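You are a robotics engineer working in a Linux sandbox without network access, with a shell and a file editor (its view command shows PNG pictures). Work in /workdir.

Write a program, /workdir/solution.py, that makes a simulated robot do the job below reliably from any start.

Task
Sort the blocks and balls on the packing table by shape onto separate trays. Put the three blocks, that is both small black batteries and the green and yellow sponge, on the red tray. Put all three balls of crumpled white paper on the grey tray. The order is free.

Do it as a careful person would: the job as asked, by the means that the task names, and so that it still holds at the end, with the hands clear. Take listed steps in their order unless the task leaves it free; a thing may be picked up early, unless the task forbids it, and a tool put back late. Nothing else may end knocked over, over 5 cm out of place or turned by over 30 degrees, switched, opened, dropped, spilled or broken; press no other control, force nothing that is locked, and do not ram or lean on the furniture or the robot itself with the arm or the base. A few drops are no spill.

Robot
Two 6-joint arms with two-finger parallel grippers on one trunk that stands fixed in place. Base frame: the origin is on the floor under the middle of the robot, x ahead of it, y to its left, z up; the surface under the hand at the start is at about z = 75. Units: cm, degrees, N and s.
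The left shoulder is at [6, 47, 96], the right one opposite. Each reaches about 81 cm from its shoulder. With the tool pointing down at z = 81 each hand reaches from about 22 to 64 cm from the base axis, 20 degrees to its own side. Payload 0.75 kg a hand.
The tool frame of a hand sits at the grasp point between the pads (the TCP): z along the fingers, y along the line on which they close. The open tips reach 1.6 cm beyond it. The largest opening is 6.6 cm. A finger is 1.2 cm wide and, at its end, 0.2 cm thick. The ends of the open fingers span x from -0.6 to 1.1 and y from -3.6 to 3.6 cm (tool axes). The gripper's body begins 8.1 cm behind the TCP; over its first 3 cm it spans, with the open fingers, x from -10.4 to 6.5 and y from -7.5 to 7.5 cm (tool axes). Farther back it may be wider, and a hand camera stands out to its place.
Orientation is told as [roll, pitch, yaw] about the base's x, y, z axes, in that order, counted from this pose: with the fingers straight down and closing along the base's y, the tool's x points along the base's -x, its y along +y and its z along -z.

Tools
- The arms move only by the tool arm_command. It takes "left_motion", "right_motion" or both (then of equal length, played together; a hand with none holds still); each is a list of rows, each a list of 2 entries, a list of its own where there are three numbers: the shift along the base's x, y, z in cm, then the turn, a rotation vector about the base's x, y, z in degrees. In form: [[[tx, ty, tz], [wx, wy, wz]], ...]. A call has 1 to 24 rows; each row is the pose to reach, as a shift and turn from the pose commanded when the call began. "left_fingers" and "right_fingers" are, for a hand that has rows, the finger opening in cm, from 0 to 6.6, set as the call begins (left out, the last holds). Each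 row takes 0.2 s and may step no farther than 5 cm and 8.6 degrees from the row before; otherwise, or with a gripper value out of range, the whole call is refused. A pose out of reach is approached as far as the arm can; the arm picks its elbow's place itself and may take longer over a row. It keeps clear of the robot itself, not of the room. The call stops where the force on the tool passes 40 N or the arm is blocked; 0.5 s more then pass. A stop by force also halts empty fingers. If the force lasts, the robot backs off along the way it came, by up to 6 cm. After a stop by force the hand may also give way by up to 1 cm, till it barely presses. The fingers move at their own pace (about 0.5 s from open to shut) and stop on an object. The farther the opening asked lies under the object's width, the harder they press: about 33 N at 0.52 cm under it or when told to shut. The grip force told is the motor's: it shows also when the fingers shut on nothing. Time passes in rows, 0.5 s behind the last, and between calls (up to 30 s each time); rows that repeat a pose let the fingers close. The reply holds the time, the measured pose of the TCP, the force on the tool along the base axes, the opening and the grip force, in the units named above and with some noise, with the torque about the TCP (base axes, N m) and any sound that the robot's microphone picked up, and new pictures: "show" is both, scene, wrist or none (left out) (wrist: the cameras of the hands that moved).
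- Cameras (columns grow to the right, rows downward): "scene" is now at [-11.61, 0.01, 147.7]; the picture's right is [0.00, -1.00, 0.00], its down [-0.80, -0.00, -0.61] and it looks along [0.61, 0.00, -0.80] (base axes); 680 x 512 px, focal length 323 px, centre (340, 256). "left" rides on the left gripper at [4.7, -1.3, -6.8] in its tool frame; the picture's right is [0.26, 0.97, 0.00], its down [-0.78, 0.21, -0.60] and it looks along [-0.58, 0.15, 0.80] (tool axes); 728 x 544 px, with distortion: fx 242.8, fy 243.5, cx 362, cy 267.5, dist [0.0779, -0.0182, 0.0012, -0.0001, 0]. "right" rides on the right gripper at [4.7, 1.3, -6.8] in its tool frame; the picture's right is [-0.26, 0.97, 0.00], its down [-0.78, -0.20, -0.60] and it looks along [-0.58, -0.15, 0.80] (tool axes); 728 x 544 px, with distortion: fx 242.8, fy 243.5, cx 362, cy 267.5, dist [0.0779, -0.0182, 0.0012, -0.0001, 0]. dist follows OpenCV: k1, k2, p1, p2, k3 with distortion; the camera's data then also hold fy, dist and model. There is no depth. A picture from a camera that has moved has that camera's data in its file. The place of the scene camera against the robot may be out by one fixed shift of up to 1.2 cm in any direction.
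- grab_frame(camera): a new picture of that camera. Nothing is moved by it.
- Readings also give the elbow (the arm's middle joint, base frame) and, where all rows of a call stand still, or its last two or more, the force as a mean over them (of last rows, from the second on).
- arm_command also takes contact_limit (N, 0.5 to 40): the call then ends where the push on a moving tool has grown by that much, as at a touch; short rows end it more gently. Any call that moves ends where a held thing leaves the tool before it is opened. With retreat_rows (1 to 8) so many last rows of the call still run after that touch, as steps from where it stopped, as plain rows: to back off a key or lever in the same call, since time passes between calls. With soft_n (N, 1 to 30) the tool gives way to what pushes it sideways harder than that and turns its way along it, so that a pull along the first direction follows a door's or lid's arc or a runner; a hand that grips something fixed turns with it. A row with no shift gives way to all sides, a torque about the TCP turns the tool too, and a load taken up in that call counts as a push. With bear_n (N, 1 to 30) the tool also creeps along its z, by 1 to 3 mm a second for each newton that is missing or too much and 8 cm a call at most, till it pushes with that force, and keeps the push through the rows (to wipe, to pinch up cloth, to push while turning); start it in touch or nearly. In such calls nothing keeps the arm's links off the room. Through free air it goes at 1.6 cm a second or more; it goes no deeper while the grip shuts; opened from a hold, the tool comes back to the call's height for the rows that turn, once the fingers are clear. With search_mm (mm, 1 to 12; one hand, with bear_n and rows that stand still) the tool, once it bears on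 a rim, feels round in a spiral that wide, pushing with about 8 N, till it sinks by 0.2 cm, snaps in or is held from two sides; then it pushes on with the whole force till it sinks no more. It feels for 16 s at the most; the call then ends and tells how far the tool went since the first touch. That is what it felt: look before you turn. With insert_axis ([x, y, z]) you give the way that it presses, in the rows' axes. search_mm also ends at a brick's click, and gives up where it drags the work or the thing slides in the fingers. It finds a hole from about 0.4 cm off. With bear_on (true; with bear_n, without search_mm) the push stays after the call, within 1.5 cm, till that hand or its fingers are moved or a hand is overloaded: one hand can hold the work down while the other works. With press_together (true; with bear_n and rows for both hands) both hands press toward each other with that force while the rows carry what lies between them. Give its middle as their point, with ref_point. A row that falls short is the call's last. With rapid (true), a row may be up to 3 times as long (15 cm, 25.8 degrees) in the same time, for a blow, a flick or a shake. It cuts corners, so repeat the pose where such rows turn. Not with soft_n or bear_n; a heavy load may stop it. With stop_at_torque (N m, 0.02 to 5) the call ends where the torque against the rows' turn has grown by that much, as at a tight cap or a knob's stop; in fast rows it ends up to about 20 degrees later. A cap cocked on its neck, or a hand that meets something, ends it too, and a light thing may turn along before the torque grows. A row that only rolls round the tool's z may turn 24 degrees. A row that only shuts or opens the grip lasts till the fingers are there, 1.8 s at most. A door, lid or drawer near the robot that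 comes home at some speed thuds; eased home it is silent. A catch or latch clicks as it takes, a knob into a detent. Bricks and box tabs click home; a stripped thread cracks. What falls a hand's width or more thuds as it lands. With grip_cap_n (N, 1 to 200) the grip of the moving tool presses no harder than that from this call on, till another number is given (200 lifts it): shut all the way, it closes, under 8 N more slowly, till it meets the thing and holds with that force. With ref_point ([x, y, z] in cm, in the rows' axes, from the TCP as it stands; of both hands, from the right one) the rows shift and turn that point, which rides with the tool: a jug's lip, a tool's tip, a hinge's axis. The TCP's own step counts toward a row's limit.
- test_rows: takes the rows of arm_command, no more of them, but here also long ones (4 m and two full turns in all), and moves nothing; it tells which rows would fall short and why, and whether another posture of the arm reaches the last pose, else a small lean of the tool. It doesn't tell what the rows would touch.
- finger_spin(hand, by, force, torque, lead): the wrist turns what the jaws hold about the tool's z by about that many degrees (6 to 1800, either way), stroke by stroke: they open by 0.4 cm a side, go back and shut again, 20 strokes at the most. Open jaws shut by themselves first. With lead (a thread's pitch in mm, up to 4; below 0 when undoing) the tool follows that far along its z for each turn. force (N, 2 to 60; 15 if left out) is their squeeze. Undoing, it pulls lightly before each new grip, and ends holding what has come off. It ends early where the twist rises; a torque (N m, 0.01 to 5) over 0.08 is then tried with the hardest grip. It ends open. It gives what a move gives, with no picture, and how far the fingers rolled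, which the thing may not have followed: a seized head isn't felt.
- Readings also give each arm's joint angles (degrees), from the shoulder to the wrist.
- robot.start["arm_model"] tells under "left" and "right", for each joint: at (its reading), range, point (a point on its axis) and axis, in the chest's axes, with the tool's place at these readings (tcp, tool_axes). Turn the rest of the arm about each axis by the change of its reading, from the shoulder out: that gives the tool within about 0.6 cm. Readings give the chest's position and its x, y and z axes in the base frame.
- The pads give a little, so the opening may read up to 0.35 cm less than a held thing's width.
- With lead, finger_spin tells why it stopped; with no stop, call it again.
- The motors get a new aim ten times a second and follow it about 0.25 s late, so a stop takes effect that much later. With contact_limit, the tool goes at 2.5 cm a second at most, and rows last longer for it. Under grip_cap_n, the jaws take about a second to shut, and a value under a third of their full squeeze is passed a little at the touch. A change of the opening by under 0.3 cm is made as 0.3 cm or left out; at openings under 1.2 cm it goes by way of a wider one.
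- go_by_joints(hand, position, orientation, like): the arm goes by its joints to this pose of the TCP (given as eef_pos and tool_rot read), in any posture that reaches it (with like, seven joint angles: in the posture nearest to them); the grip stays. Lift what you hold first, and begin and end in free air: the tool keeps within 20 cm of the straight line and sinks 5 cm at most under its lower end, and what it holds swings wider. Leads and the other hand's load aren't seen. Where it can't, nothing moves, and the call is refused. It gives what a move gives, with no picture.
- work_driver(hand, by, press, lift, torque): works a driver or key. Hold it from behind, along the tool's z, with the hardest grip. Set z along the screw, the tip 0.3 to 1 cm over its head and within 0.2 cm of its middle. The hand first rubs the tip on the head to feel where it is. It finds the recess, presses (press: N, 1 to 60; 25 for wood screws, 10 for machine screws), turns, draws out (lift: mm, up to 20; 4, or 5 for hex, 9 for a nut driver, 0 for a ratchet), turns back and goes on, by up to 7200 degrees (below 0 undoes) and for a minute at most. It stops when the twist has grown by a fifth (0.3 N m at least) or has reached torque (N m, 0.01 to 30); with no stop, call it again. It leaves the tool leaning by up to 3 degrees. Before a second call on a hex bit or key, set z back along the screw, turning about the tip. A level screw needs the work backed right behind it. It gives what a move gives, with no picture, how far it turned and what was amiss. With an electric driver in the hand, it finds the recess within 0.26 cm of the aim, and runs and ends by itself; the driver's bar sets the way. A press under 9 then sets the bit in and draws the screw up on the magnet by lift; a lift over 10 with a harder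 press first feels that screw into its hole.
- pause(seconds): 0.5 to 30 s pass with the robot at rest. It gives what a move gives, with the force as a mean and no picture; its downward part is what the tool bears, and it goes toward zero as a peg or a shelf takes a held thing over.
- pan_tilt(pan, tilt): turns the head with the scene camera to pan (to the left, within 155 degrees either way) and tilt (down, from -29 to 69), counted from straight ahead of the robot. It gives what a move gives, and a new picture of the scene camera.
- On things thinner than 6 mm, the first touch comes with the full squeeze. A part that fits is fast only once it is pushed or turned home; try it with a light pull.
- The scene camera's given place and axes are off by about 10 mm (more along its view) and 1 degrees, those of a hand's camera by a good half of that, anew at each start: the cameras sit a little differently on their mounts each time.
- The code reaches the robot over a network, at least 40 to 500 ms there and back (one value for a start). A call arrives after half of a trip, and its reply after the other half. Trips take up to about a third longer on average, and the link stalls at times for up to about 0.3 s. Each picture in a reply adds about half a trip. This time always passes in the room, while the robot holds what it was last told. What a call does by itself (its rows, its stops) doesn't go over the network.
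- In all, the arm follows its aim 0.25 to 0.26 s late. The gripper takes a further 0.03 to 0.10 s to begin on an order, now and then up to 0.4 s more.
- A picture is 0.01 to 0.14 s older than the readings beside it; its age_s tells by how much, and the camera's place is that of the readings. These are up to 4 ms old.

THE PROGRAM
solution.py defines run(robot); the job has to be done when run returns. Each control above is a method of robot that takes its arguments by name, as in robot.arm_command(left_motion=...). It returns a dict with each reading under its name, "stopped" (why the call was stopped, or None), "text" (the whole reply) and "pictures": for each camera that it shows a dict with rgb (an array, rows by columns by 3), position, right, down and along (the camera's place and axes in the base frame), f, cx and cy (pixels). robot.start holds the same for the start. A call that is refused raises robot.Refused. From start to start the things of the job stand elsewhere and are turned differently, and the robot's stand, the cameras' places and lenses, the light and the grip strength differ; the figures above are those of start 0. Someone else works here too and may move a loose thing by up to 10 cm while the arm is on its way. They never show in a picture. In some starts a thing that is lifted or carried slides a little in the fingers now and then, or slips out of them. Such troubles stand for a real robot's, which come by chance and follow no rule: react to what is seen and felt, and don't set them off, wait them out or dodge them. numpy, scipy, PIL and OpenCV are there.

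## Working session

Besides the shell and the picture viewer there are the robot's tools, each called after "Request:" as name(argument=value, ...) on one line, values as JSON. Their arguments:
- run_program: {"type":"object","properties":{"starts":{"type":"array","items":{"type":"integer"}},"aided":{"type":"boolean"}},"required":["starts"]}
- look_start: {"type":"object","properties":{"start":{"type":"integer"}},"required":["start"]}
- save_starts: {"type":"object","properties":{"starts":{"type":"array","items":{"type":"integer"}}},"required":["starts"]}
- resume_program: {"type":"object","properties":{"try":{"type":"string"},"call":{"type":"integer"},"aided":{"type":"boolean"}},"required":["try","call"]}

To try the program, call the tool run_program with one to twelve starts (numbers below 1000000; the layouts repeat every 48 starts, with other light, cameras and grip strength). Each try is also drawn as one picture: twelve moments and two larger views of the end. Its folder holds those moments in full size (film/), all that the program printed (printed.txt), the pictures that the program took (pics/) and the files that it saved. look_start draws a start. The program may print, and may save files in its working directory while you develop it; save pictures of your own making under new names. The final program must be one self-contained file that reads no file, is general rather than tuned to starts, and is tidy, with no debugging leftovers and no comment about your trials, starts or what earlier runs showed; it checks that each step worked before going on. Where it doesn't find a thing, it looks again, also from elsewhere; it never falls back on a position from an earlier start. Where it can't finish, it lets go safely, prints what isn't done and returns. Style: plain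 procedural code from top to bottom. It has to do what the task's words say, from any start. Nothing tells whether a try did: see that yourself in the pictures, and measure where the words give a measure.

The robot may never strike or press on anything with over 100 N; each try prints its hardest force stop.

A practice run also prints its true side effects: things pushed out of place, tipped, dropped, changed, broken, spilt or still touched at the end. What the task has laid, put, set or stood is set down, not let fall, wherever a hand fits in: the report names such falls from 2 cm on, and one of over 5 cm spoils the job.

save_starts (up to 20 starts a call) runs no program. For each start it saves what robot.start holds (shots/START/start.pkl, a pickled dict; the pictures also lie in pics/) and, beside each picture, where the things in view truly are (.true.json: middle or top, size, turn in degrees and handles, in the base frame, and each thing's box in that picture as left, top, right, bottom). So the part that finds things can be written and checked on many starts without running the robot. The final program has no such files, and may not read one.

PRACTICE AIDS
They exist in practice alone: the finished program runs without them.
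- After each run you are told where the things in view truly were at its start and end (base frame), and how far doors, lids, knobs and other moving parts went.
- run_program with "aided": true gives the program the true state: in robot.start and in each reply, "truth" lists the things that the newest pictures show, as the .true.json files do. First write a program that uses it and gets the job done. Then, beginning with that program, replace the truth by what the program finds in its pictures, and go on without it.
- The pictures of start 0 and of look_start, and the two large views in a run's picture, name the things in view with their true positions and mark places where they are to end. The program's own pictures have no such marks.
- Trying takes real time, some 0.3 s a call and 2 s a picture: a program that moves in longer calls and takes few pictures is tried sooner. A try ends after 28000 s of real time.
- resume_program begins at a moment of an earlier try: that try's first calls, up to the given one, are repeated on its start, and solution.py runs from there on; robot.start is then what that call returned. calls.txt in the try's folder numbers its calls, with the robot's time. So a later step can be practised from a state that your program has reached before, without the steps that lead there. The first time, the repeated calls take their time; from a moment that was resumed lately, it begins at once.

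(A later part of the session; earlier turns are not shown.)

```bash
cd /workdir && cat parts/d_move.py
```

```text
# ---------------------------------------------------------------- moving
# "job" holds the robot, its last readings and what has been learnt about the cameras and things.

def pose_of(reply, hand):
    """A hand's place and its axes."""
    rotation = Rotation.from_euler("xyz", reply[hand + "_tool_rot"], degrees=True).as_matrix()
    return np.array(reply[hand + "_eef_pos"], float), rotation @ DOWN


def position(job, hand):
    return pose_of(job["reply"], hand)[0]


def turn_of(job, hand):
    _, across, fingers = pose_of(job["reply"], hand)[1].T
    yaw = np.degrees(np.arctan2(-across[0], across[1]))
    return make_turn(yaw, *np.degrees(np.arcsin([fingers[:2] @ heading(yaw)[0], across[2]])))


def holds(job, hand):
    return job["grips"][hand] and job["reply"][hand + "_width"] > 1.0


def command(job, hand, rows, fingers=None, **options):
    """Plays rows and returns why they were stopped, if they were."""
    if fingers is not None:
        options[hand + "_fingers"] = float(fingers)
        job["grips"][hand] = fingers == 0
    job["reply"] = job["robot"].arm_command(**{hand + "_motion": rows}, **options)
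    return job["reply"]["stopped"]


def move(job, hand, goal, turn, step=4.0, **options):
    """Goes straight to a pose, turning the way round that the wrist allows. The rows count from
    the commanded pose, so a move by the measured error also takes up the joints' lag."""
    start, ends = position(job, hand), np.array([turn_of(job, hand), turn])
    bearings = bearing(hand, [start, goal])
    ends[:, 0] = bearings + wrap(ends[:, 0] - bearings)
    count = int(np.ceil(max(np.linalg.norm(goal - start) / step, np.linalg.norm(ends[1] - ends[0]) / min(7.0, 5 * step), 1)))
    places = np.linspace(start, goal, count + 1)
    turns = Rotation.from_matrix(tool_axes(np.linspace(*ends, count + 1)))
    for first in range(0, count, 24):
        rows = [[(places[i] - places[first]).tolist(), (turns[i] * turns[first].inv()).as_rotvec(degrees=True).tolist()]
                for i in range(first + 1, min(first + 24, count) + 1)]
        stopped = command(job, hand, rows, **options)
        if stopped:
            return stopped
    return None


def settle(job, hand, goal, turn, across, tries):
    """Nudges the hand until it reads close to the pose, above all across the fingers."""
    for _ in range(tries):
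        error = goal - position(job, hand)
        if abs(error[:2] @ heading(turn[0])[1]) < across and np.linalg.norm(error) < 0.5:
            break
        stopped = move(job, hand, goal, turn, 1.0)
        if stopped:
            return stopped
    return None


def sink(job, hand, goal, turn, way=UP):
    """Lowers the hand along a way to the goal, a centimetre at a time, unless something bears it.
    Friction hides a touch in the force alone, so a hand that stalls tells it. Returns the height left."""
    moving, stalls, held = False, 0, holds(job, hand)
    for _ in range(18):
        left = position(job, hand)[2] - goal[2]
        if left < 0.25 or holds(job, hand) != held:
            break
        asked = min(left, 1.0)
        stopped = move(job, hand, goal + (left - asked) * way / way[2], turn, 0.5)
        stalled = left - (position(job, hand)[2] - goal[2]) < 0.45 * asked
        stalls = stalls + 1 if stalled else 0
        if stopped or stalls > 3 or job["reply"][hand + "_wrist_force"][2] > (11 if stalled and moving else 20):
            break
        moving = moving or not stalled
    return position(job, hand)[2] - goal[2]


def set_fingers(job, hand, opening, rows=3, **options):
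    command(job, hand, [[[0, 0, 0], [0, 0, 0]]] * rows, opening, **options)


def rise(job, hand, height, step=2.0):
    """Goes straight up to a height, if below it."""
    climb = height - position(job, hand)[2]
    if climb <= 0:
        return None
    count = int(np.ceil(climb / step))
    return command(job, hand, [[[0, 0, climb * (i + 1) / count], [0, 0, 0]] for i in range(count)])


def park(job, hand):
    """Takes an empty hand up and aside, out of the scene camera's view of the work."""
    goal = np.array([33.0, 52.0 * HANDS[hand], 103.0])
    for _ in range(3):
        if np.linalg.norm(goal - position(job, hand)) < 5:
            break
        rise(job, hand, CARRY_HEIGHT + 2)
        here = position(job, hand)
        if here[0] > 42:
            move(job, hand, np.array([38.0, here[1] + 8 * HANDS[hand], 95.0]), make_turn(bearing(hand, here), 5.0))
        move(job, hand, goal, make_turn(0.0, 0.0), fingers=OPEN)


# ---------------------------------------------------------------- looking

def scene_view(job):
    cam = camera_of(job["robot"].grab_frame(camera="scene")["pictures"]["scene"])
    cam["at"][:2] += job["scene_shift"]
    return add_colours(cam, 0.7)


def log_brightness(picture):
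    return np.log(cv2.GaussianBlur(picture["rgb"].astype(np.float32).mean(2), (0, 0), 1.0) + 8)


def hand_view(job, hand):
    """A picture by the camera of an empty hand, with the fingers masked. The first pictures are
    averaged, which leaves the fingers sharp and tells how the camera sits."""
    picture = job["robot"].grab_frame(camera=hand)["pictures"][hand]
    (tcp, axes), opening = pose_of(job["reply"], hand), job["reply"][hand + "_width"]
    frames = job["frames"][hand]
    if len(frames) < 5 and opening > OPEN - 0.1:
        frames.append(log_brightness(picture))
        job["mount"][hand] = fit_mount(picture, tcp, axes, np.mean(frames, 0))
    cam = camera_of(picture, job["mount"][hand])
    return add_colours(cam, 1.5, ~finger_mask(cam, tcp, axes, opening))


def look_at(job, hand, xy, height):
    """Brings a hand as near over a place as it reaches with ease, and takes a picture."""
    yaw = bearing(hand, xy)
    poses = [(at_height(xy - short * heading(yaw)[0], height), make_turn(yaw, lean))
             for short in range(0, 50, 2) for lean in (0.0, 5.0, 10.0)]
    move(job, hand, *min(poses, key=lambda pose: max(strain(hand, *pose), 0.5)))
    return hand_view(job, hand)


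def near_corner(tray, side):
    return tray["at"] + np.multiply(tray["size"], [-0.5, side / 2]) @ np.array(heading(tray["yaw"]))


def align_scene(job, tray):
    """The scene camera is centimetres off. Each hand looks at its near corner of the red tray from
    close by, which tells the shift between what that camera shows and where the hands go."""
    shifts = []
    for hand, side in HANDS.items():
        look_at(job, hand, near_corner(tray, side), 99.0)
        cam, seen = look_at(job, hand, near_corner(tray, side), 91.0), tray
        for _ in range(2):
            seen = fit_tray(cam, seen, near_corner(seen, side), 10.0)
        shift = near_corner(seen, side) - near_corner(tray, side)
        if seen["covered"] > max(40, 4 * seen["clash"]) and np.linalg.norm(shift) < 7:
            shifts.append(shift)
        park(job, hand)
    if not shifts or np.linalg.norm(shifts[0] - shifts[-1]) > 3:
        return False
    job["scene_shift"] = job["scene_shift"] + np.mean(shifts, 0)
    return True


def same_place(thing, others, within=4.0):
    """The nearest of the others, if it lies at the thing's place."""
    near = [(np.linalg.norm(other["at"] - thing["at"]), i) for i, other in enumerate(others)]
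    return others[min(near)[1]] if near and min(near)[0] < within else None


def sort_out(job, trays, fixed, things):
    """Tells the things that are still to do from those that are done, and passes on what is known
    of them. A thing that was set down in its tray counts even while it can't be made out there."""
    for thing in things:
        old = same_place(thing, job["known"]) or {"tried": [], "relayed": 0, "placed": False}
        thing.update({key: old[key] for key in ("tried", "relayed", "placed")})
    for name in trays:
        unseen = [old for old in job["known"] if old["placed"] and old["tray"] == name and not same_place(old, things)]
        things = things + unseen[:max(PER_TRAY - sum(thing["tray"] == name for thing in things), 0)]
    job["known"] = things
    view = {"trays": trays, "fixed": list(fixed), "todo": [], "done": []}
    for thing in things:
        done = tray_under(thing["at"], trays) == thing["tray"]
        view["done" if done else "todo" if len(thing["tried"]) < TRIES else "fixed"].append(thing)
    return view


def survey(job):
    """What the scene camera shows of the trays and things, or None if it finds no trays however it is turned."""
    for pan, tilt in ((None, None), (0, 46), (18, 50), (-18, 50), (0, 60)):
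        if pan is not None:
            job["reply"] = job["robot"].pan_tilt(pan=pan, tilt=tilt)
        cam = scene_view(job)
        trays = find_trays(cam)
        if trays:
            fixed = fixed_boxes(trays) + find_overhangs(cam, trays["red"]) + job["blocked"]
            return sort_out(job, trays, fixed, find_things(cam, grid(12, 90, -66, 66, 0.25), trays, job["known"]))
    return None


def search(job, view):
    """Looks over the table and the trays with the hands' cameras for things that the survey missed."""
    things = list(job["known"])
    for hand, side in HANDS.items():
        places = [np.array([x, side * y]) for x, y in ((42, 42), (27, 36), (26, 18), (26, 0), (38, 0), (40, 20))]
        for xy in places + [tray["at"] - [6, 0] for tray in view["trays"].values()]:
            cam = look_at(job, hand, xy, 97.0)
            x, y, _ = position(job, hand)
            for thing in find_things(cam, grid(x - 20, x + 25, y - 24, y + 24, 0.15), view["trays"], things):
                lacking = sum(other["tray"] == thing["tray"] and len(other.get("tried", [])) < TRIES for other in things) < PER_TRAY
                if lacking and thing["shown"] > 0.8 and not same_place(thing, things, 5.5):
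                    things.append(thing)
        park(job, hand)
    return sort_out(job, view["trays"], view["fixed"], things)


def sight(job, hand, thing, trays, within):
    """The thing as the hand's camera shows it now, or None if there is none at its place."""
    x, y = thing["at"]
    seen = find_things(hand_view(job, hand), grid(x - 18, x + 18, y - 18, y + 18, 0.1), trays, [thing])
    seen = same_place(thing, [other for other in seen if other["shown"] > 0.5], within)
    return seen and {**thing, **seen}


# ---------------------------------------------------------------- handling

def home_in(job, view, way):
    """Brings the open fingers right over the thing by the hand's camera, first from afar, then from
    close by. Returns the path of the grip, or None if the thing is not as planned."""
    hand, thing, turn = way["hand"], way["thing"], way["grip"]
    kind, seen, afar, opening = thing["kind"], thing, None, OPEN
    tcp, entry = grip_path(kind, thing["at"], turn)[0]
    move(job, hand, backed_off(tcp, entry, LOOK_BACK) + 3 * UP, entry, fingers=OPEN)
    for _ in range(6):
        tcp, entry = grip_path(kind, seen["at"], turn)[0]
        lowest = placed(finger_points(opening), tcp, entry)[:, 2].min()
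        back = LOOK_BACK if afar is None else (thing["top"] + 1.3 - lowest) / -tool_axes(entry)[2, 2]
        goal = backed_off(tcp, entry, back)
        if move(job, hand, goal, entry, 1.5, fingers=opening) or settle(job, hand, goal, entry, 0.4, 2):
            return None
        before, seen = seen, sight(job, hand, seen, view["trays"], 5.0 + len(thing["tried"]))
        if seen is None or seen["kind"] != kind:
            thing.update(seen or {})
            return None
        twist = 0.0 if kind == "ball" else wrap(seen["yaw"] - turn[0], 180)
        if afar is not None and np.linalg.norm(seen["at"] - before["at"]) < 1.8 and abs(twist) < 12:
            # The hand's true tilt differs from its reading, so the place drifts as the hand comes nearer.
            across = heading(turn[0])[1]
            drift = np.clip((seen["at"] - afar) @ across, -0.6, 0.6) * 2.5 / (LOOK_BACK - back)
            return grip_path(kind, seen["at"] + drift * across, turn + [twist, 0, 0])
        shift = seen["at"] - thing["at"]
        boxes = obstacles(view, thing, shift if np.linalg.norm(shift) < 2 else 0.0)
        costs, turns = grip_options(hand, {**seen, "tried": thing["tried"] + [(hand, turn, -1.0)]}, boxes)
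        (cost,), (best,) = match_leans(kind, costs, way["put"][1][1:2])
        if cost > TOO_COSTLY:
            return None
        afar = seen["at"] if back == LOOK_BACK and np.abs(wrap(turns[best] - turn)).max() < 20 else None
        turn = turns[best]
        room = clearance(placed(finger_points(OPEN), *grip_path(kind, seen["at"], turn)[0]), boxes)
        opening = OPEN if room > 1.3 else narrow_opening(kind)
        if afar is None:
            rise(job, hand, CARRY_HEIGHT)
    return None


def take(job, way, path):
    """Lowers the fingers round the thing, grips and lifts it. Returns the pose it was gripped in, or None."""
    hand, (tcp, entry) = way["hand"], path[0]
    slant = -tool_axes(entry)[:, 2]
    settle(job, hand, tcp + slant * (position(job, hand)[2] - 0.3 - tcp[2]) / slant[2], entry, 0.25, 4)
    if sink(job, hand, tcp, entry, slant) > 0.8:
        return None
    for pose in path[1:]:
        if move(job, hand, *pose, 0.6) or settle(job, hand, *pose, 0.3, 2):
            return None
    set_fingers(job, hand, 0.0, 6, grip_cap_n=way["thing"]["grip"])
    gripped = position(job, hand), turn_of(job, hand)
    if holds(job, hand):
        rise(job, hand, CARRY_HEIGHT + 0.8, 1.5)
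    return gripped if holds(job, hand) else None


def carry(job, hand, xy, turn, via_x):
    """Carries the held thing over a place, by way of the free table. Returns whether it got there."""
    stage = np.array([min(via_x, xy[0]), xy[1], CARRY_HEIGHT])
    for goal, step in ((stage, 3.0), (at_height(xy, CARRY_HEIGHT - 0.7), 2.0)):
        if holds(job, hand):
            move(job, hand, goal, turn, step)
    for _ in range(3):
        if not holds(job, hand) or np.linalg.norm(position(job, hand)[:2] - xy) < 1.0:
            break
        move(job, hand, goal, turn, 1.0)
    return holds(job, hand) and np.linalg.norm(position(job, hand)[:2] - xy) < 1.5


def let_go(job, hand, opening=OPEN):
    set_fingers(job, hand, min(OPEN, max(opening, job["reply"][hand + "_width"] + 1.2)))
    rise(job, hand, CARRY_HEIGHT, 1.0)


def set_down(job, view, way, gripped):
    """Sets the held thing down at its place. If something is in the way there, the thing goes back
    to where it was taken. Returns whether it got to its place."""
    hand, thing, (xy, turn) = way["hand"], way["thing"], way["put"]
    was_at, was_turn = gripped
    rest = was_at[2] - TRAY_FLOOR * bool(tray_under(was_at[:2], view["trays"])) + way["floor"] - 0.15
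    front = min(tray["at"][0] - tray["size"][0] / 2 for tray in view["trays"].values()) - 4
    there = carry(job, hand, xy, turn, front if way["floor"] else np.inf) and sink(job, hand, at_height(xy, rest), turn) < 1.8
    there = there and holds(job, hand)
    if holds(job, hand) and not there:
        job["blocked"].append(make_box(xy, 0.0, (0.5, 0.5), TABLE + 1))
        rise(job, hand, CARRY_HEIGHT, 1.5)
        carry(job, hand, was_at[:2], was_turn, np.inf)
        if holds(job, hand):
            sink(job, hand, was_at, was_turn)
    let_go(job, hand, narrow_opening(thing["kind"]))
    return there


def transfer(job, view, way):
    """Takes one thing to its place, and notes how that went."""
    hand, thing = way["hand"], way["thing"]
    path = home_in(job, view, way)
    gripped = path and take(job, way, path)
    if gripped and set_down(job, view, way, gripped):
        thing.update(at=way["put"][0], yaw=way["put"][1][0], tried=[], sure=4.0,
                     placed=not way["via"], relayed=thing["relayed"] + bool(way["via"]))
    else:
        thing["tried"] = thing["tried"] + [(hand, path[-1][1] if path else way["grip"], 3.0)]
        if job["grips"][hand]:
            let_go(job, hand, narrow_opening(thing["kind"]))
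    park(job, hand)


def lacking(view):
    """Words for what each tray still lacks."""
    counts = {name: PER_TRAY - sum(thing["tray"] == name for thing in view["done"]) for name in TRAYS}
    return [f"the {name} tray lacks {count} of its {PER_TRAY} things" for name, count in counts.items() if count > 0]


def sort_things(job):
    """Does the job. Returns words for what is left undone."""
    for hand in HANDS:
        park(job, hand)
    job["reply"] = job["robot"].pan_tilt(pan=0, tilt=54)
    for _ in range(3):
        view = survey(job)
        if view is None or align_scene(job, view["trays"]["red"]):
            break
    job["known"] = []
    for rounds_left in range(ROUNDS, -1, -1):
        view = survey(job)
        if view is None:
            return ["the trays were not found"]
        if lacking(view) and not view["todo"]:
            view = search(job, view)
        way = rounds_left and view["todo"] and plan(view)
        if not way:
            return lacking(view)
        transfer(job, view, way)


def run(robot):
    job = {"robot": robot, "reply": robot.start, "grips": dict.fromkeys(HANDS, False),
           "scene_shift": np.zeros(2), "mount": dict.fromkeys(HANDS, np.zeros(6)), "known": [], "blocked": [],
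           "frames": {hand: [log_brightness(robot.start["pictures"][hand])] for hand in HANDS}}
    try:
        undone = sort_things(job)
    except robot.Refused as refusal:
        undone = [f"the robot refused a move ({refusal})"]
        for hand in HANDS:
            if holds(job, hand):
                sink(job, hand, at_height(position(job, hand)[:2], GRIP_HEIGHT), turn_of(job, hand))
                let_go(job, hand)
            park(job, hand)
    print("Not done: " + "; ".join(undone) if undone else "Done: the blocks are on the red tray, the balls on the grey tray.")
```

```bash
cd /workdir && cat parts/b_see.py
```

```text
# ---------------------------------------------------------------- seeing

def heading(yaw):
    """Unit vectors along and across a yaw (or an array of them)."""
    cos, sin = np.cos(np.radians(yaw)), np.sin(np.radians(yaw))
    return np.stack([cos, sin], -1), np.stack([-sin, cos], -1)


def make_box(at, yaw, size, top):
    """Trays, things and obstacles are all boxes that stand on the table."""
    return {"at": np.array(at, float), "yaw": yaw, "size": size, "top": top, "round": 0.0}


def box_distance(points, box):
    """Signed distance of points (..., 2) from a box's outline."""
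    offset = points - box["at"]
    along, across = (np.abs(offset[..., 0] * axis[..., 0] + offset[..., 1] * axis[..., 1]) - size / 2 + box["round"]
                     for axis, size in zip(heading(box["yaw"]), box["size"]))
    outside = np.hypot(np.maximum(along, 0), np.maximum(across, 0))
    return outside + np.minimum(np.maximum(along, across), 0) - box["round"]


def box_corners(middle, yaw, size, heights):
    along, across = heading(yaw)
    return np.array([[*(middle + i * size[0] / 2 * along + j * size[1] / 2 * across), z]
                     for i in (-1, 1) for j in (-1, 1) for z in heights])


def grid(x0, x1, y0, y1, cell):
    return np.stack(np.meshgrid(np.arange(x0, x1, cell), np.arange(y0, y1, cell), indexing="ij"), -1)


def at_height(xy, z):
    return np.concatenate([xy, np.full(np.shape(xy)[:-1] + (1,), z)], -1)


def disc(radius):
    return cv2.getStructuringElement(cv2.MORPH_ELLIPSE, (2 * int(round(radius)) + 1,) * 2)


def morph(mask, operation, kernel):
    return cv2.morphologyEx(mask.astype(np.uint8), operation, kernel) > 0


def top_view(cam, image, cells, z):
    """The image as it falls on the cells at height z; zero where they are out of view."""
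    pixels = project(cam, at_height(cells, z)).astype(np.float32)
    return cv2.remap(image.astype(np.float32), pixels, None, cv2.INTER_LINEAR)


def add_colours(cam, blur, clear=None):
    """Adds to a camera its clear pixels and three log-colour planes, counted from the wood of
    the table so that light and colour cast drop out: warm (red against blue), green and light."""
    rgb = cv2.GaussianBlur(cam["rgb"].astype(np.float32), (0, 0), blur) + 0.7
    red, green, blue = np.log(rgb).transpose(2, 0, 1)
    colours = np.dstack([red - blue, green - (red + blue) / 2, np.log(rgb.mean(2))])
    cam["clear"] = np.ones(red.shape, bool) if clear is None else clear
    table = grid(22, 62, -55, 45, 0.5)
    seen = top_view(cam, colours, table, TABLE)[top_view(cam, cam["clear"], table, TABLE) > 0.99]
    wood = seen[(seen[:, 0] > 0.25) & (np.abs(seen[:, 1] - 0.1) < 0.14)]
    cam["colours"] = colours - (np.median(wood, 0) if len(wood) > 30 else [0.56, 0.11, 4.4])
    return cam


def cell_size(cells):
    return cells[1, 0, 0] - cells[0, 0, 0]


def on_level(cam, points, level):
    """Where the camera's rays through the points meet a level."""
    return cam["at"][:2] + (points[:, :2] - cam["at"][:2]) * (cam["at"][2] - level) / (cam["at"][2] - points[:, 2:])


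def cover(cam, cells, level, points):
    """How far each cell of a top view lies within the outline of a convex body, from 0 to 1."""
    corners = (on_level(cam, points, level) - cells[0, 0])[:, ::-1] / cell_size(cells)
    hull = cv2.convexHull(np.clip(corners * 16, -1e6, 1e6).astype(np.int32))
    return cv2.fillConvexPoly(np.zeros(cells.shape[:2], np.uint8), hull, 255, cv2.LINE_AA, 4) / np.float32(255)


def body_of(thing, at, yaw):
    """Points of a tray's or thing's body, and of its upper face."""
    if thing["round"] < 2:
        return (box_corners(at, yaw, thing["size"], z) for z in ([TABLE, thing["top"]], [thing["top"]]))
    turn, rise = np.meshgrid(np.radians(np.arange(0, 360, 20)), np.radians([-25, 0, 25, 50, 75]))
    ring = np.c_[(np.cos(turn) * np.cos(rise)).ravel(), (np.sin(turn) * np.cos(rise)).ravel()]
    points = np.c_[at + (ring * thing["size"] / 2) @ np.array(heading(yaw)),
                   TABLE + (thing["top"] - TABLE) * (1 + np.sin(rise).ravel()) / 2]
    return points, points


def fit_body(cam, cells, level, thing, own, ground, stiffness, walls):
    """Shifts and turns a tray or thing until it covers the cells of its own colour and none of the ground.
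    Cells that are neither may hide it. walls tells how much these two count on its walls, which may
    mirror the ground. Returns it with the areas that speak for and against it."""
    cell, lever = cell_size(cells), np.radians(thing["size"][0] / 2)
    masks = [cv2.GaussianBlur(mask.astype(np.float32), (0, 0), 0.3 / cell) * cell ** 2 for mask in (own, ground)]

    def areas(change):
        body, face = (cover(cam, cells, level, points)
                      for points in body_of(thing, thing["at"] + change[:2], thing["yaw"] + change[2] / lever))
        return [share * np.vdot(mask, body) + (1 - share) * np.vdot(mask, face) for mask, share in zip(masks, walls)]

    def misfit(change):
        covered, clash = areas(change)
        return clash - covered + stiffness * np.linalg.norm(change)

    change = np.zeros(3)
    for reach in (2.0, -0.6):
        simplex = change + reach * np.vstack([np.zeros(3), np.eye(3)])
        change = minimize(misfit, change, method="Nelder-Mead",
                          options={"initial_simplex": simplex, "xatol": 0.02, "fatol": 0.02}).x
    covered, clash = areas(change)
    return {**thing, "at": thing["at"] + change[:2], "yaw": thing["yaw"] + change[2] / lever,
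            "covered": covered, "clash": clash + masks[0].sum() - covered}


def tray_colour(colours, name):
    warm, green, light = np.moveaxis(colours, -1, 0)
    if name == "red":
        return (green < -0.23) & (warm > -0.1) & (light > -2.5)
    return (warm < -0.42) & (warm > -0.8) & (np.abs(green + 0.08) < 0.08) & (light > -0.9)


def wood_colour(colours):
    warm, green, light = np.moveaxis(colours, -1, 0)
    return (warm > -0.22) & (np.abs(green) < 0.12) & (light > -1.2)


def fit_tray(cam, tray, near, radius):
    """Fits a tray to what a camera shows of it, mainly within a radius of a place."""
    (x, y), level = tray["at"], tray["top"]
    cells = grid(x - 28, x + 26, y - 22, y + 22, 0.2)
    colours = top_view(cam, cam["colours"], cells, level)
    clear = top_view(cam, cam["clear"], cells, level) > 0.99
    weight = clear / (1 + (np.linalg.norm(cells - near, axis=-1) / radius) ** 4)
    own, ground = tray_colour(colours, tray["name"]) & clear, wood_colour(colours)
    depth = -box_distance(cells, tray)
    if tray["name"] == "red":
        ground |= tray_colour(colours, "grey") & (depth < 3) & (colours[..., 2] < 0.4)
    else:
        if (own & (depth > 3)).any():
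            own &= colours[..., 2] < np.median(colours[own & (depth > 3), 2]) + 0.25
        own = morph(own, cv2.MORPH_OPEN, disc(2))
        ground |= (np.abs(colours[..., 1] + 0.03) > 0.2) & (colours[..., 2] > -1.2) & (depth < 3)
    return fit_body(cam, cells, level, tray, own * weight, ground * weight, 0.3, (0.7, 0.7))


def find_trays(cam):
    """Both trays, or None. Each is the patch of its colour and size that stands out best from what
    lies around it; the grey one is sought beside the red one, away from the grey scale."""
    cell, trays = 0.5, {}
    cells = grid(15, 105, -65, 65, cell)
    for name, tray in TRAYS.items():
        mask = tray_colour(top_view(cam, cam["colours"], cells, tray["top"]), name).astype(float)
        size = np.array(tray["size"]) / cell
        inside, around = (ndimage.uniform_filter(mask, window.astype(int)) for window in (size, size + 8))
        score = inside * size.prod() * 2.5 - around * (size + 8).prod() * 1.5
        if trays:
            score[np.linalg.norm(cells - trays["red"]["at"], axis=-1) > 38] = -np.inf
        best = np.unravel_index(score.argmax(), score.shape)
        if inside[best] < 0.5:
            return None
        trays[name] = fit_tray(cam, {"name": name, "at": cells[best], "yaw": 0.0, **tray},
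                               cells[best] - [tray["size"][0] / 2, 0], 18.0)
    return trays


def separate(mask, cell):
    """The blobs of a mask, with those that touch at a waist taken apart."""
    labels, count = ndimage.label(mask)
    for label in range(1, count + 1):
        blob = labels == label
        if blob.sum() * cell ** 2 < 6:
            continue
        depth = ndimage.distance_transform_edt(blob) * cell
        for waist in (0.8, 1.1, 1.4, 1.7, 2.0, 2.3):
            cores, number = ndimage.label(depth > waist)
            deep = [i for i in range(1, number + 1) if depth[cores == i].max() > max(waist + 0.3, 1.5)]
            if len(deep) > 1:
                nearest = np.argmin([ndimage.distance_transform_edt(cores != i) for i in deep], 0)
                yield from (blob & (nearest == i) for i in range(len(deep)))
                break
        else:
            yield blob


def measure(points):
    """Middle, yaw, length and width of a set of points, taken across its narrowest way."""
    hull = cv2.convexHull(points.astype(np.float32))[:, 0].astype(float)
    yaws = np.arange(-90, 90, 0.5)
    yaw = yaws[np.ptp(hull @ heading(yaws)[1].T, axis=0).argmin()]
    axes = np.array(heading(yaw))
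    local = hull @ axes.T
    return (local.max(0) + local.min(0)) / 2 @ axes, yaw, *np.ptp(local, axis=0)


def identify(cam, cells, level, blob, colours, ground, kinds, known):
    """Which of the kinds a blob of the top view shows, and where it lies; None if it has no thing's size.
    Shape and colour decide, and so does what is known to lie there, as far as that was sure."""
    cell = cell_size(cells)
    middle, yaw, length, width = measure(cells[blob])
    area = blob.sum() * cell ** 2
    if not (20 if "sponge" in kinds else 10) < area < 100 or length > 14 or width > 11:
        return None
    crop = tuple(slice(max(int(i.min() - 4 / cell), 0), int(i.max() + 4 / cell)) for i in np.nonzero(blob))
    cells, blob, colours, ground = cells[crop], blob[crop], colours[crop], ground[crop]
    core = morph(blob, cv2.MORPH_ERODE, disc(0.4 / cell))
    around = morph(blob, cv2.MORPH_DILATE, disc(3 / cell)) & ~morph(blob, cv2.MORPH_DILATE, disc(1 / cell)) & ground
    _, green, light = np.median(colours[core], 0)
    blackness = -200 * (green + 0.085) - 6 * (light - (np.median(colours[around, 2]) if around.any() else 0))
    fits = [fit_body(cam, cells, level, {"kind": kind, "at": middle, "yaw": yaw, **KINDS[kind]}, blob, ground, 0.1, (1, 0))
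            for kind in kinds]
    scores = np.array([blackness * (fit["kind"] == "battery") - 16.5 * fit["clash"] / area
                       + sum(old["sure"] for old in known
                             if old["kind"] == fit["kind"] and np.linalg.norm(old["at"] - middle) < 3.5)
                       for fit in fits])
    ranked = np.sort(np.r_[scores, scores.max() - 4])
    best = fits[scores.argmax()]
    body = cover(cam, cells, level, next(iter(body_of(best, best["at"], best["yaw"]))))
    return {**best, "sure": ranked[-1] - ranked[-2], "shown": (body * (blob | ground)).sum() / body.sum()}


def find_things(cam, cells, trays, known=()):
    """The things that a camera shows within the cells."""
    cell, level = cell_size(cells), 78.0
    colours = top_view(cam, cam["colours"], cells, level)
    warm, green, light = np.moveaxis(colours, -1, 0)
    deck = box_corners(np.array([DECK_EDGE - 15, cam["at"][1]]), 0.0, (30, 200), [TABLE, DECK_TOP])
    clear = (top_view(cam, cam["clear"], cells, level) > 0.99) & (cover(cam, cells, level, deck) == 0)
    spongy = clear & (green > 0.13) & (light > -1.6)
    plain = clear & (warm < -0.25) & ~spongy
    # The grey tray, and whatever else is plain and wider than any thing, is furniture.
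    # Things on it or beside it stand out by their brightness.
    grey = trays["grey"]
    furniture = ndimage.distance_transform_edt(ndimage.binary_fill_holes(plain)) * cell > 4.3
    furniture = (ndimage.distance_transform_edt(~furniture) * cell < 5.3) & furniture.any()
    furniture |= cover(cam, cells, level, box_corners(grey["at"], grey["yaw"], np.add(grey["size"], 2), [TABLE, level])) > 0
    shade = np.clip(128 + 40 * np.where(clear, light, 0), 0, 255).astype(np.uint8)
    base = np.maximum(cv2.medianBlur(shade, 2 * int(8 / cell) + 1), ndimage.grey_opening(shade, int(7 / cell)))
    contrast = (shade - base.astype(float)) / 40
    plain &= ~furniture | (contrast > 0.18) | (contrast < -1.2)
    things = []
    for mask, kinds in ((spongy, ["sponge"]), (plain, ["battery", "long ball", "ball"])):
        solid = ndimage.binary_fill_holes(morph(mask, cv2.MORPH_CLOSE, disc(0.25 / cell)))
        for blob in separate(morph(solid, cv2.MORPH_OPEN, disc(0.7 / cell)), cell):
            place = cells[blob].mean(0)
            distinct = tray_under(place, trays) and (mask is spongy or np.percentile(np.abs(contrast[blob]), 80) > 0.38)
            if in_work_area(place, trays) and (furniture[blob].mean() < 0.6 or distinct):
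                things.append(identify(cam, cells, level, blob, colours, clear & ~solid, kinds, known))
    return [thing for thing in things if thing]


def tray_under(xy, trays):
    """The name of the tray that a place lies in, or None."""
    return next((name for name, tray in trays.items() if box_distance(xy, tray) < -1.5), None)


def in_work_area(xy, trays):
    """Whether a place is in a tray or on the free table before the trays and the stock beside them."""
    fronts = [tray["at"][0] - tray["size"][0] / 2 for tray in trays.values()]
    front = fronts[1] if xy[1] > trays["grey"]["at"][1] - 10 else max(fronts)
    return (DECK_EDGE < xy[0] < front + 0.5 and abs(xy[1]) < 58) or tray_under(xy, trays) is not None


def find_overhangs(cam, tray):
    """Boxes round whatever reaches over the tray's rim from outside."""
    cell, z = 0.4, tray["top"] + 0.8
    x, y = tray["at"]
    cells = grid(x - 24, x + 24, y - 22, y + 22, cell)
    warm, green, light = np.moveaxis(top_view(cam, cam["colours"], cells, z), -1, 0)
    depth = -box_distance(cells, tray)
    pale = (warm < -0.2) & (light > 0.3) & ~tray_colour(np.dstack([warm, green, light]), "grey")
    labels, count = ndimage.label(morph(pale & (depth > -4), cv2.MORPH_OPEN, disc(1)))
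    boxes = []
    for blob in (labels == i for i in range(1, count + 1)):
        if depth[blob].max() > 0 and depth[blob].min() < -3 and blob.sum() * cell ** 2 > 40:
            middle, yaw, length, width = measure(cells[blob])
            boxes.append(make_box(middle, yaw, (length, width), z + 0.2))
    return boxes
```

```bash
cd /workdir && cat dev/x1.py dev/wrap.py dev/build.sh dev/ev.py dev/tr.sh dev/t4.py dev/all4.sh dev/lib.py; ls; ls runs | tail -30
```

```text
def _tilt(job,hand,tag):
    r=job['robot'].grab_frame(camera=hand); t=[t for t in r.get('truth',[]) if t['name']=='sponge']
    tcp,ax=pose_of(job['reply'],hand)
    if t:
        c=np.array(t[0]['corners']); _say('X',tag,'w',job['reply'][hand+'_width'],job['reply'][hand+'_grasp_force'],'tool',_r((np.array(t[0]['centre'])-tcp)@ax,2),'centre',t[0]['centre'],'z',c[:,2].tolist())
def take(job, way, path):
    hand, (tcp, entry) = way["hand"], path[0]
    slant = -tool_axes(entry)[:, 2]
    settle(job, hand, tcp + slant * (position(job, hand)[2] - 0.3 - tcp[2]) / slant[2], entry, 0.25, 4)
    sink(job, hand, tcp, entry, slant); _tilt(job,hand,'down')
    for pose in path[1:]:
        move(job, hand, *pose, 0.6) or settle(job, hand, *pose, 0.3, 2); _tilt(job,hand,'step')
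    for w in (6.0,5.6,5.2,4.8):
        set_fingers(job, hand, w); _tilt(job,hand,w)
    rise(job,hand,82,1.0); _tilt(job,hand,'up')
    raise SystemError
_plan=plan
def plan(view):
    s=[t for t in view['todo'] if t['kind']=='sponge']
    w=_plan({**view,'todo':s,'fixed':view['fixed']+[t for t in view['todo'] if t['kind']!='sponge']})
    return w


# ---- development logging
import pickle as _pickle, traceback as _tb
_run=run; _LOG=[]; _TXT=[]
def _say(*a): _TXT.append(' '.join(str(x) for x in a))
def _r(v,n=1): return np.round(np.array(v,float),n).tolist()
class _Robot:
    def __init__(s,r): s._r=r; s.start=r.start; s.Refused=r.Refused; s.n=0; s.last=r.start; s._keep('start',{},r.start)
    def _keep(s,name,k,rep):
        d={a:b for a,b in rep.items() if a not in('pictures',)}
        d['pictures']={c:{**{a:b for a,b in p.items() if a!='rgb'},'png':cv2.imencode('.png',p['rgb'])[1]} for c,p in rep.get('pictures',{}).items()}
        _LOG.append((name,k,d))
    def __getattr__(s,name):
        def f(**k):
            rep=getattr(s._r,name)(**k); s.n+=1; s._keep(name,k,rep)
            if name=='arm_command':
                h='left' if 'left_motion' in k else 'right'; m=k[h+'_motion']
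                _say(f'  #{len(_LOG)-1}',h[0],len(m),_r(m[-1][0]),{a:b for a,b in k.items() if 'motion' not in a} or '','->',_r(rep[h+'_eef_pos'],2),_r(turn_of({'reply':rep},h),0),'F',_r(rep[h+'_wrist_force'],0),'w',rep[h+'_width'],rep[h+'_grasp_force'],rep['stopped'] or '',[l for l in rep['text'].split('\n') if 'sound' in l.lower() or 'heard' in l.lower()] or '')
            else: _say(f'  #{len(_LOG)-1}',name,k)
            return rep
        return f
def _th(t): return t and f"{t['kind']}{_r(t['at'],2)}y{wrap(t['yaw'],180):.0f} s{t['sure']:.1f} v{t['shown']:.2f} c{t['covered']:.0f}/{t['clash']:.0f}"
def _hook(name,fmt):
    g=globals()[name]
    def f(*a,**k):
        o=g(*a,**k); _say(name.upper(),fmt(o,a)); return o
    globals()[name]=f
_hook('plan',lambda w,a:w and f"{_th(w['thing'])} {w['hand']} via={w['via']} cost {w['cost']:.1f} grip {_r(w['grip'],0)} put {_r(w['put'][0])} {_r(w['put'][1],0)}")
_hook('sight',lambda t,a:_th(t))
_sv=lambda o,a:o and ({n:_r([*t['at'],t['yaw']]) for n,t in o['trays'].items()},len(o['fixed']),'todo',[_th(t) for t in o['todo']],'done',[_th(t) for t in o['done']])
_hook('survey',_sv); _hook('search',_sv)
_hook('fit_mount',lambda o,a:_r(o,2))
_hook('align_scene',lambda o,a:(o,_r(a[0]['scene_shift'],2)))
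_hook('home_in',lambda o,a:o and [(_r(p,2),_r(t,0)) for p,t in o])
_hook('sink',lambda o,a:round(o,2)); _hook('carry',lambda o,a:o)
_hook('take',lambda o,a:o and (_r(o[0],2),_r(o[1],0))); _hook('set_down',lambda o,a:o)
def run(robot):
    try: _run(_Robot(robot))
    except Exception: _say(_tb.format_exc()); print(_tb.format_exc()[-600:])
    _pickle.dump(_LOG,open('log.pkl','wb')); open('trace.txt','w').write('\n'.join(_TXT)+'\n')
cd /workdir; cat parts/0_head.py parts/a_camera.py parts/b_see.py parts/c_plan.py parts/d_move.py > dev/sol.py
cp dev/sol.py solution.py; [ "$1" = final ] || cat dev/wrap.py >> solution.py; python3 -m py_compile solution.py
"""per-transfer summary: plan, what moved"""
exec(open('/workdir/dev/lib.py').read())
import re
def state(r,i):
    S={}
    for t in log(r)[i][2].get('truth',[]):
        if t['name'] in KN: S.setdefault(t['name'],[]).append(np.array(t['centre']))
        elif t['name'] in('red tray','grey tray') and 'top' in t: S[t['name']]=[np.array(t['top'])]
    return S
for r in sys.argv[1:]:
    L=open(f'runs/{r}/trace.txt').read().split('\n'); print('==',r); prev=None; o=[]; fz=0
    for j,l in enumerate(L):
        w=l.split(' ')[0]
        if w=='PLAN': o.append(re.sub(r' s[\d.]+ v\S+ c\S+|\.0\b|via=None |cost ','',l[5:]).replace(', ',','))
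        elif w in('SINK',): o.append('s'+l.split()[1])
        elif w in('HOME_IN','TAKE','SET_DOWN','CARRY','SIGHT') and l.split()[1] in('None','False'): o.append(w+'!')
        elif w=='SEARCH': o.append('SEARCH')
        elif l.startswith('  #') and re.search(r' w [\d.]+ [-\d.]+ +\S',l): o.append('STOP'+l.split()[0]+re.split(r' w [\d.]+ [-\d.]+ +',l)[1][:60])
        if l.startswith('  #') and 'grip_cap' in l: o.append('w'+l.split(' w ')[1].split()[0]+'>'+L[j+1].split(' w ')[-1].split()[0])
        if w=='SURVEY':
            i=int(L[j-1].split()[0][1:]); S=state(r,i)
            if prev:
                for n,ps in S.items():
                    for p in ps:
                        if n in prev and min(np.linalg.norm(p-q) for q in prev[n])>0.35: o.append(f"{n.split()[-1 if 'tray' not in n else 0]}>{','.join(f'{v:.1f}' for v in p)}")
            if o: print(i,*o)
            o=[]; prev=S
# tr.sh run pattern [n]: trace from the n-th PLAN that matches to the next SURVEY
awk -v p="$2" -v n="${3:-1}" '/^PLAN/{on=($0~p)&&(++c==n)} /^SURVEY/{on=0} on' runs/$1/trace.txt | grep -v grab_frame | sed -E "s/\{'(left|right)_fingers': ([0-9.]+)\}/f\2/; s/, /,/g; s/ +$//" | cut -c1-${4:-190}
import sys,json,pickle,time; sys.path.insert(0,'dev')
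for f in ('0_head','a_camera','b_see','c_plan'): exec(open(f'parts/{f}.py').read())
np.set_printoptions(suppress=True,linewidth=200)
def layout(s):
    T=json.load(open(f'shots/{s}/pics/000_scene.true.json'))['things']; trays={};todo=[]
    for t in T:
        n=t['name']
        if 'top' in t and 'tray' in n: trays[n[:-5]]=dict(name=n[:-5],at=np.array(t['top'][:2]),yaw=wrap(t['yaw']+90,180),**TRAYS[n[:-5]])
        k={'printer battery':'battery','sponge':'sponge','paper ball':'ball','crumpled wrapper':'long ball'}.get(n)
        if k: todo.append(dict(kind=k,at=np.array(t['centre'][:2]),yaw=measure(np.array(t['corners'])[:,:2])[1] if k=='sponge' else t['yaw']+90*(k=='battery'),tried=[],relayed=0,**KINDS[k]))
    g=trays['grey']['at']; trays={n:trays[n] for n in TRAYS}
    return dict(trays=trays,todo=todo,done=[],fixed=fixed_boxes(trays)+[make_box([g[0]+2.7,g[1]-37.2],0.,(17,7),81.)])
import os; SP=os.environ.get('SP')
if __name__=='__main__':
  for s in map(int,sys.argv[1:]):
    V=layout(s); o=[]; t0=time.time(); n=len(V['todo']); worst=0
    for i in range(12):
        if not V['todo']: break
        w=plan(V)
        if not w: o.append('STUCK'); break
        th=w['thing']; gp=grip_path(th['kind'],th['at'],w['grip']); ob=obstacles(V,th)
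        gc=min(clearance(placed(np.vstack([finger_points(narrow_opening(th['kind'])),BODY]),*p),ob) for p in gp)
        V['todo']=[t for t in V['todo'] if t is not th]; new={**th,'at':w['put'][0],'yaw':w['put'][1][0]}
        g=min(gap_between(new,b) for b in V['fixed']+V['done']); worst=max(worst,w['cost'])
        if (w['cost']>4 or w['via'] or gc<0.8) and (th['kind']=='sponge' or not SP): o.append(f"{th['kind'][:3]}{w['hand'][0].upper()}{'*' if w['via'] else ''} {w['grip'][1]:.0f},{w['grip'][2]:.0f}>{w['put'][1][1]:.0f} c{w['cost']:.0f} f{gc:.1f} g{g:.1f}")
        if w['via']: new['relayed']=th.get('relayed',0)+1; V['todo'].append(new)
        else: V['done'].append(new)
    if o or not SP: print(s,*([f'n{n}'] if n<6 else []),' | '.join(o),f'{time.time()-t0:.0f}s',flush=True)
cd /workdir; (python3 dev/t4.py $(seq 0 2 47) > /tmp/t4a.txt 2>&1 & python3 dev/t4.py $(seq 1 2 47) > /tmp/t4b.txt 2>&1; wait); cat /tmp/t4a.txt /tmp/t4b.txt | sort -n | sed -E 's/ [0-9]+s$//' | paste -sd';'
import sys,pickle,glob,json,time
for f in ('0_head','d_move','a_camera','b_see','c_plan'): exec(open(f'/workdir/parts/{f}.py').read())
np.set_printoptions(suppress=True,linewidth=200,precision=2)
_C={}
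def log(r):
    if r not in _C:
        _C.clear(); _C[r]=pickle.load(open(f'/workdir/runs/{r}/log.pkl','rb'))
    return _C[r]
def pic(r,i,c=None):
    P=log(r)[i][2]['pictures']; c=c or list(P)[0]; p=dict(P[c]); p['rgb']=cv2.imdecode(p['png'],1); return c,p
def reading(r,i):
    return next(log(r)[k][2] for k in range(i,-1,-1) if 'left_eef_pos' in log(r)[k][2])
_M={}
def mounts(r):
    if r not in _M:
        _M[r]={}
        for h in HANDS:
            ii=[i for i,(n,k,d) in enumerate(log(r)) if h in d['pictures'] and reading(r,i)[h+'_width']>6.5][:4]
            if not ii: continue
            _M[r][h]=fit_mount(pic(r,ii[-1],h)[1],*pose_of(reading(r,ii[-1]),h),np.mean([log_brightness(pic(r,i,h)[1]) for i in ii],0))
    return _M[r]
class Fake:
    def __init__(s,c,p): s.c,s.p=c,p
    def grab_frame(s,camera): return {'pictures':{s.c:s.p}}
def view0(r,i):
    c,p=pic(r,i)
    if c=='scene': return add_colours(camera_of(p),0.7)
    job={'robot':Fake(c,p),'reply':reading(r,i),'mount':mounts(r),'frames':{c:[0]*9}}
    return hand_view(job,c)
KN={'printer battery':'battery','sponge':'sponge','paper ball':'ball','crumpled wrapper':'long ball'}
def truth(r,i): return [t for t in log(r)[i][2].get('truth',[]) if t['name'] in KN]
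def g8(im,g=0.7): return (255*(np.clip(im,0,255)/255.)**g).astype(np.uint8)[...,::-1]
def sheet(out,ims,cols):
    ims=list(ims)
    while len(ims)%cols: ims.append(0*ims[0])
    cv2.imwrite(out,np.vstack([np.hstack(ims[i:i+cols]) for i in range(0,len(ims),cols)]))
def view(r,i,held=None):
    c,p=pic(r,i)
    if c=='scene': return add_colours(camera_of(p),0.7)
    cam=camera_of(p,mounts(r)[c]); rd=reading(r,i)
    return add_colours(cam,1.5,~finger_mask(cam,*pose_of(rd,c),rd[c+'_width']))
def true_trays(r,i):
    o={}
    for k in list(range(i,-1,-1))+list(range(i,len(log(r)))):
        for t in log(r)[k][2].get('truth',[]):
            if t['name'] in('red tray','grey tray') and 'top' in t and t['name'][:-5] not in o:
                n=t['name'][:-5]; o[n]=dict(name=n,at=np.array(t['top'][:2]),yaw=wrap(t['yaw']+90,180),**TRAYS[n])
        if len(o)==2: break
    return {n:o[n] for n in TRAYS}
def tyaw(t):
    k=KN[t['name']]
    return measure(np.array(t['corners'])[:,:2])[1] if k=='sponge' else t['yaw']+90*(k=='battery')
__pycache__
dev
old1
parts
pics
runs
shots
solution.py
start0
004_start0
005_start1
005_start10
005_start2
005_start7
006_start3
007_start2
008_start2
008_start4
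008_start5
008_start6
009_start2
010_start2
011_start2
012_start5
013_start5
014_start2
014_start4
014_start5
014_start6
015_start4
```

```bash
cd /workdir && sh dev/tr.sh 014_start4 battery 1 170; python3 - <<'E'
import json
T=json.load(open('shots/4/pics/000_scene.true.json'))['things']
print([t for t in T if t['name']=='sponge'])
E
```

```text
PLAN battery[40.18,8.67]y75 s4.0 v0.99 c31/5 left via=None cost 2.7 grip [255.0,18.0,0.0] put [54.1,5.3] [-46.0,22.0,0.0]
  #78 l 16 [8.5,-39.7,-12.1] f6.6 -> [40.97,12.92,91.48] [-104.0,20.0,-0.0] F [-14.0,10.0,-2.0] w 6.61 0.1
  #79 l 3 [0.1,-0.8,-3.5] f6.6 -> [40.97,11.9,88.14] [-106.0,18.0,-1.0] F [-10.0,10.0,2.0] w 6.61 0.0
SIGHT battery[40.86,9.04]y79 s4.0 v0.99 c25/6
  #81 l 5 [0.1,-1.6,-7.2] f6.6 -> [41.23,10.23,80.99] [-101.0,18.0,0.0] F [-3.0,3.0,6.0] w 6.61 0.2
SIGHT battery[40.99,8.94]y80 s4.0 v0.98 c23/7
HOME_IN [([41.07,9.12,77.47],[260.0,18.0,0.0])]
  #83 l 3 [-0.0,-0.3,-1.0]  -> [41.14,9.97,79.98] [-100.0,18.0,0.0] F [-5.0,6.0,6.0] w 6.61 0.1
  #84 l 3 [0.0,-0.4,-1.0]  -> [41.05,9.79,78.77] [-100.0,18.0,-0.0] F [-10.0,9.0,5.0] w 6.61 0.1
  #85 l 3 [0.0,-0.6,-1.0]  -> [41.02,9.22,77.72] [-100.0,18.0,-0.0] F [-12.0,12.0,6.0] w 6.61 0.1
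SINK 0.25
  #86 l 6 [0.0,0.0,0.0] {'grip_cap_n': 20,'left_fingers': 0.0} -> [41.05,9.07,77.73] [-100.0,18.0,-0.0] F [-10.0,8.0,4.0] w 3.95 17.9
  #87 l 7 [0.0,0.0,9.1]  -> [40.72,9.27,84.24] [-100.0,17.0,-2.0] F [-1.0,0.0,-10.0] w 3.95 18.3
TAKE ([41.05,9.07,77.73],[-100.0,18.0,-0.0])
  #88 l 8 [2.8,-3.9,1.8]  -> [44.02,5.27,87.47] [-45.0,22.0,3.0] F [-6.0,8.0,-2.0] w 3.95 18.2
  #89 l 6 [10.1,0.1,-2.2]  -> [54.03,5.12,85.86] [-46.0,23.0,0.0] F [-21.0,19.0,-1.0] w 3.95 17.9
CARRY True
  #90 l 3 [0.1,0.2,-1.0]  -> [54.11,5.23,84.87] [-46.0,22.0,-0.0] F [-20.0,16.0,0.0] w 3.95 18.1
  #91 l 3 [0.0,0.1,-1.0]  -> [54.31,5.17,84.32] [-46.0,22.0,-0.0] F [2.0,-3.0,5.0] w 3.95 17.8
  #92 l 3 [-0.2,0.2,-1.0]  -> [54.17,5.41,83.23] [-46.0,22.0,0.0] F [-4.0,4.0,3.0] w 3.95 17.9
  #93 l 3 [-0.0,-0.1,-1.0]  -> [54.09,5.49,82.11] [-46.0,22.0,0.0] F [-11.0,10.0,2.0] w 3.95 18.1
  #94 l 3 [0.1,-0.2,-1.0]  -> [54.12,5.45,80.97] [-46.0,22.0,0.0] F [-13.0,11.0,4.0] w 3.95 17.8
  #95 l 3 [0.0,-0.1,-1.0]  -> [54.23,5.11,80.17] [-46.0,22.0,-0.0] F [4.0,-5.0,4.0] w 3.95 17.3
  #96 l 3 [-0.1,0.2,-1.0]  -> [54.17,5.29,79.32] [-46.0,22.0,0.0] F [2.0,-3.0,4.0] w 3.95 17.9
  #97 l 3 [-0.0,0.0,-1.0]  -> [53.99,5.43,78.27] [-46.0,22.0,0.0] F [-6.0,6.0,5.0] w 3.95 18.2
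  #98 l 1 [0.2,-0.1,-0.3]  -> [54.16,5.3,78.23] [-46.0,22.0,0.0] F [-20.0,16.0,7.0] w 3.95 18.1
  #99 l 1 [-0.0,0.0,-0.3]  -> [54.24,5.23,78.1] [-46.0,22.0,0.0] F [-13.0,11.0,10.0] w 3.95 18.3
SINK 0.17
  #100 l 3 [0.0,0.0,0.0] f5.5 -> [54.21,5.18,78.02] [-46.0,22.0,0.0] F [9.0,-7.0,-0.0] w 5.46 0.1
  #101 l 8 [0.0,0.0,8.0]  -> [53.69,5.61,82.26] [-46.0,19.0,-0.0] F [-1.0,1.0,-10.0] w 5.46 0.0
SET_DOWN True
  #102 l 3 [0.0,0.0,5.7]  -> [53.92,5.34,88.02] [-46.0,19.0,-0.0] F [-1.0,0.0,-9.0] w 5.46 0.1
  #103 l 5 [-15.9,8.0,7.0]  -> [38.82,12.9,96.99] [-41.0,7.0,0.0] F [14.0,-15.0,0.0] w 5.46 0.2
  #104 l 10 [-5.8,39.1,6.0] f6.6 -> [32.71,51.9,103.96] [-0.0,-0.0,-0.0] F [-0.0,-0.0,-8.0] w 6.54 0.0
[{'name': 'sponge', 'centre': [39.7, -31.2, 76.6], 'corners': [[44.8, -32.9, 76.7], [39.3, -25.8, 75.3], [34.6, -29.5, 76.7], [40.1, -36.6, 77.9]], 'top_z': 78.2, 'box': [470, 305, 514, 340]}]
```

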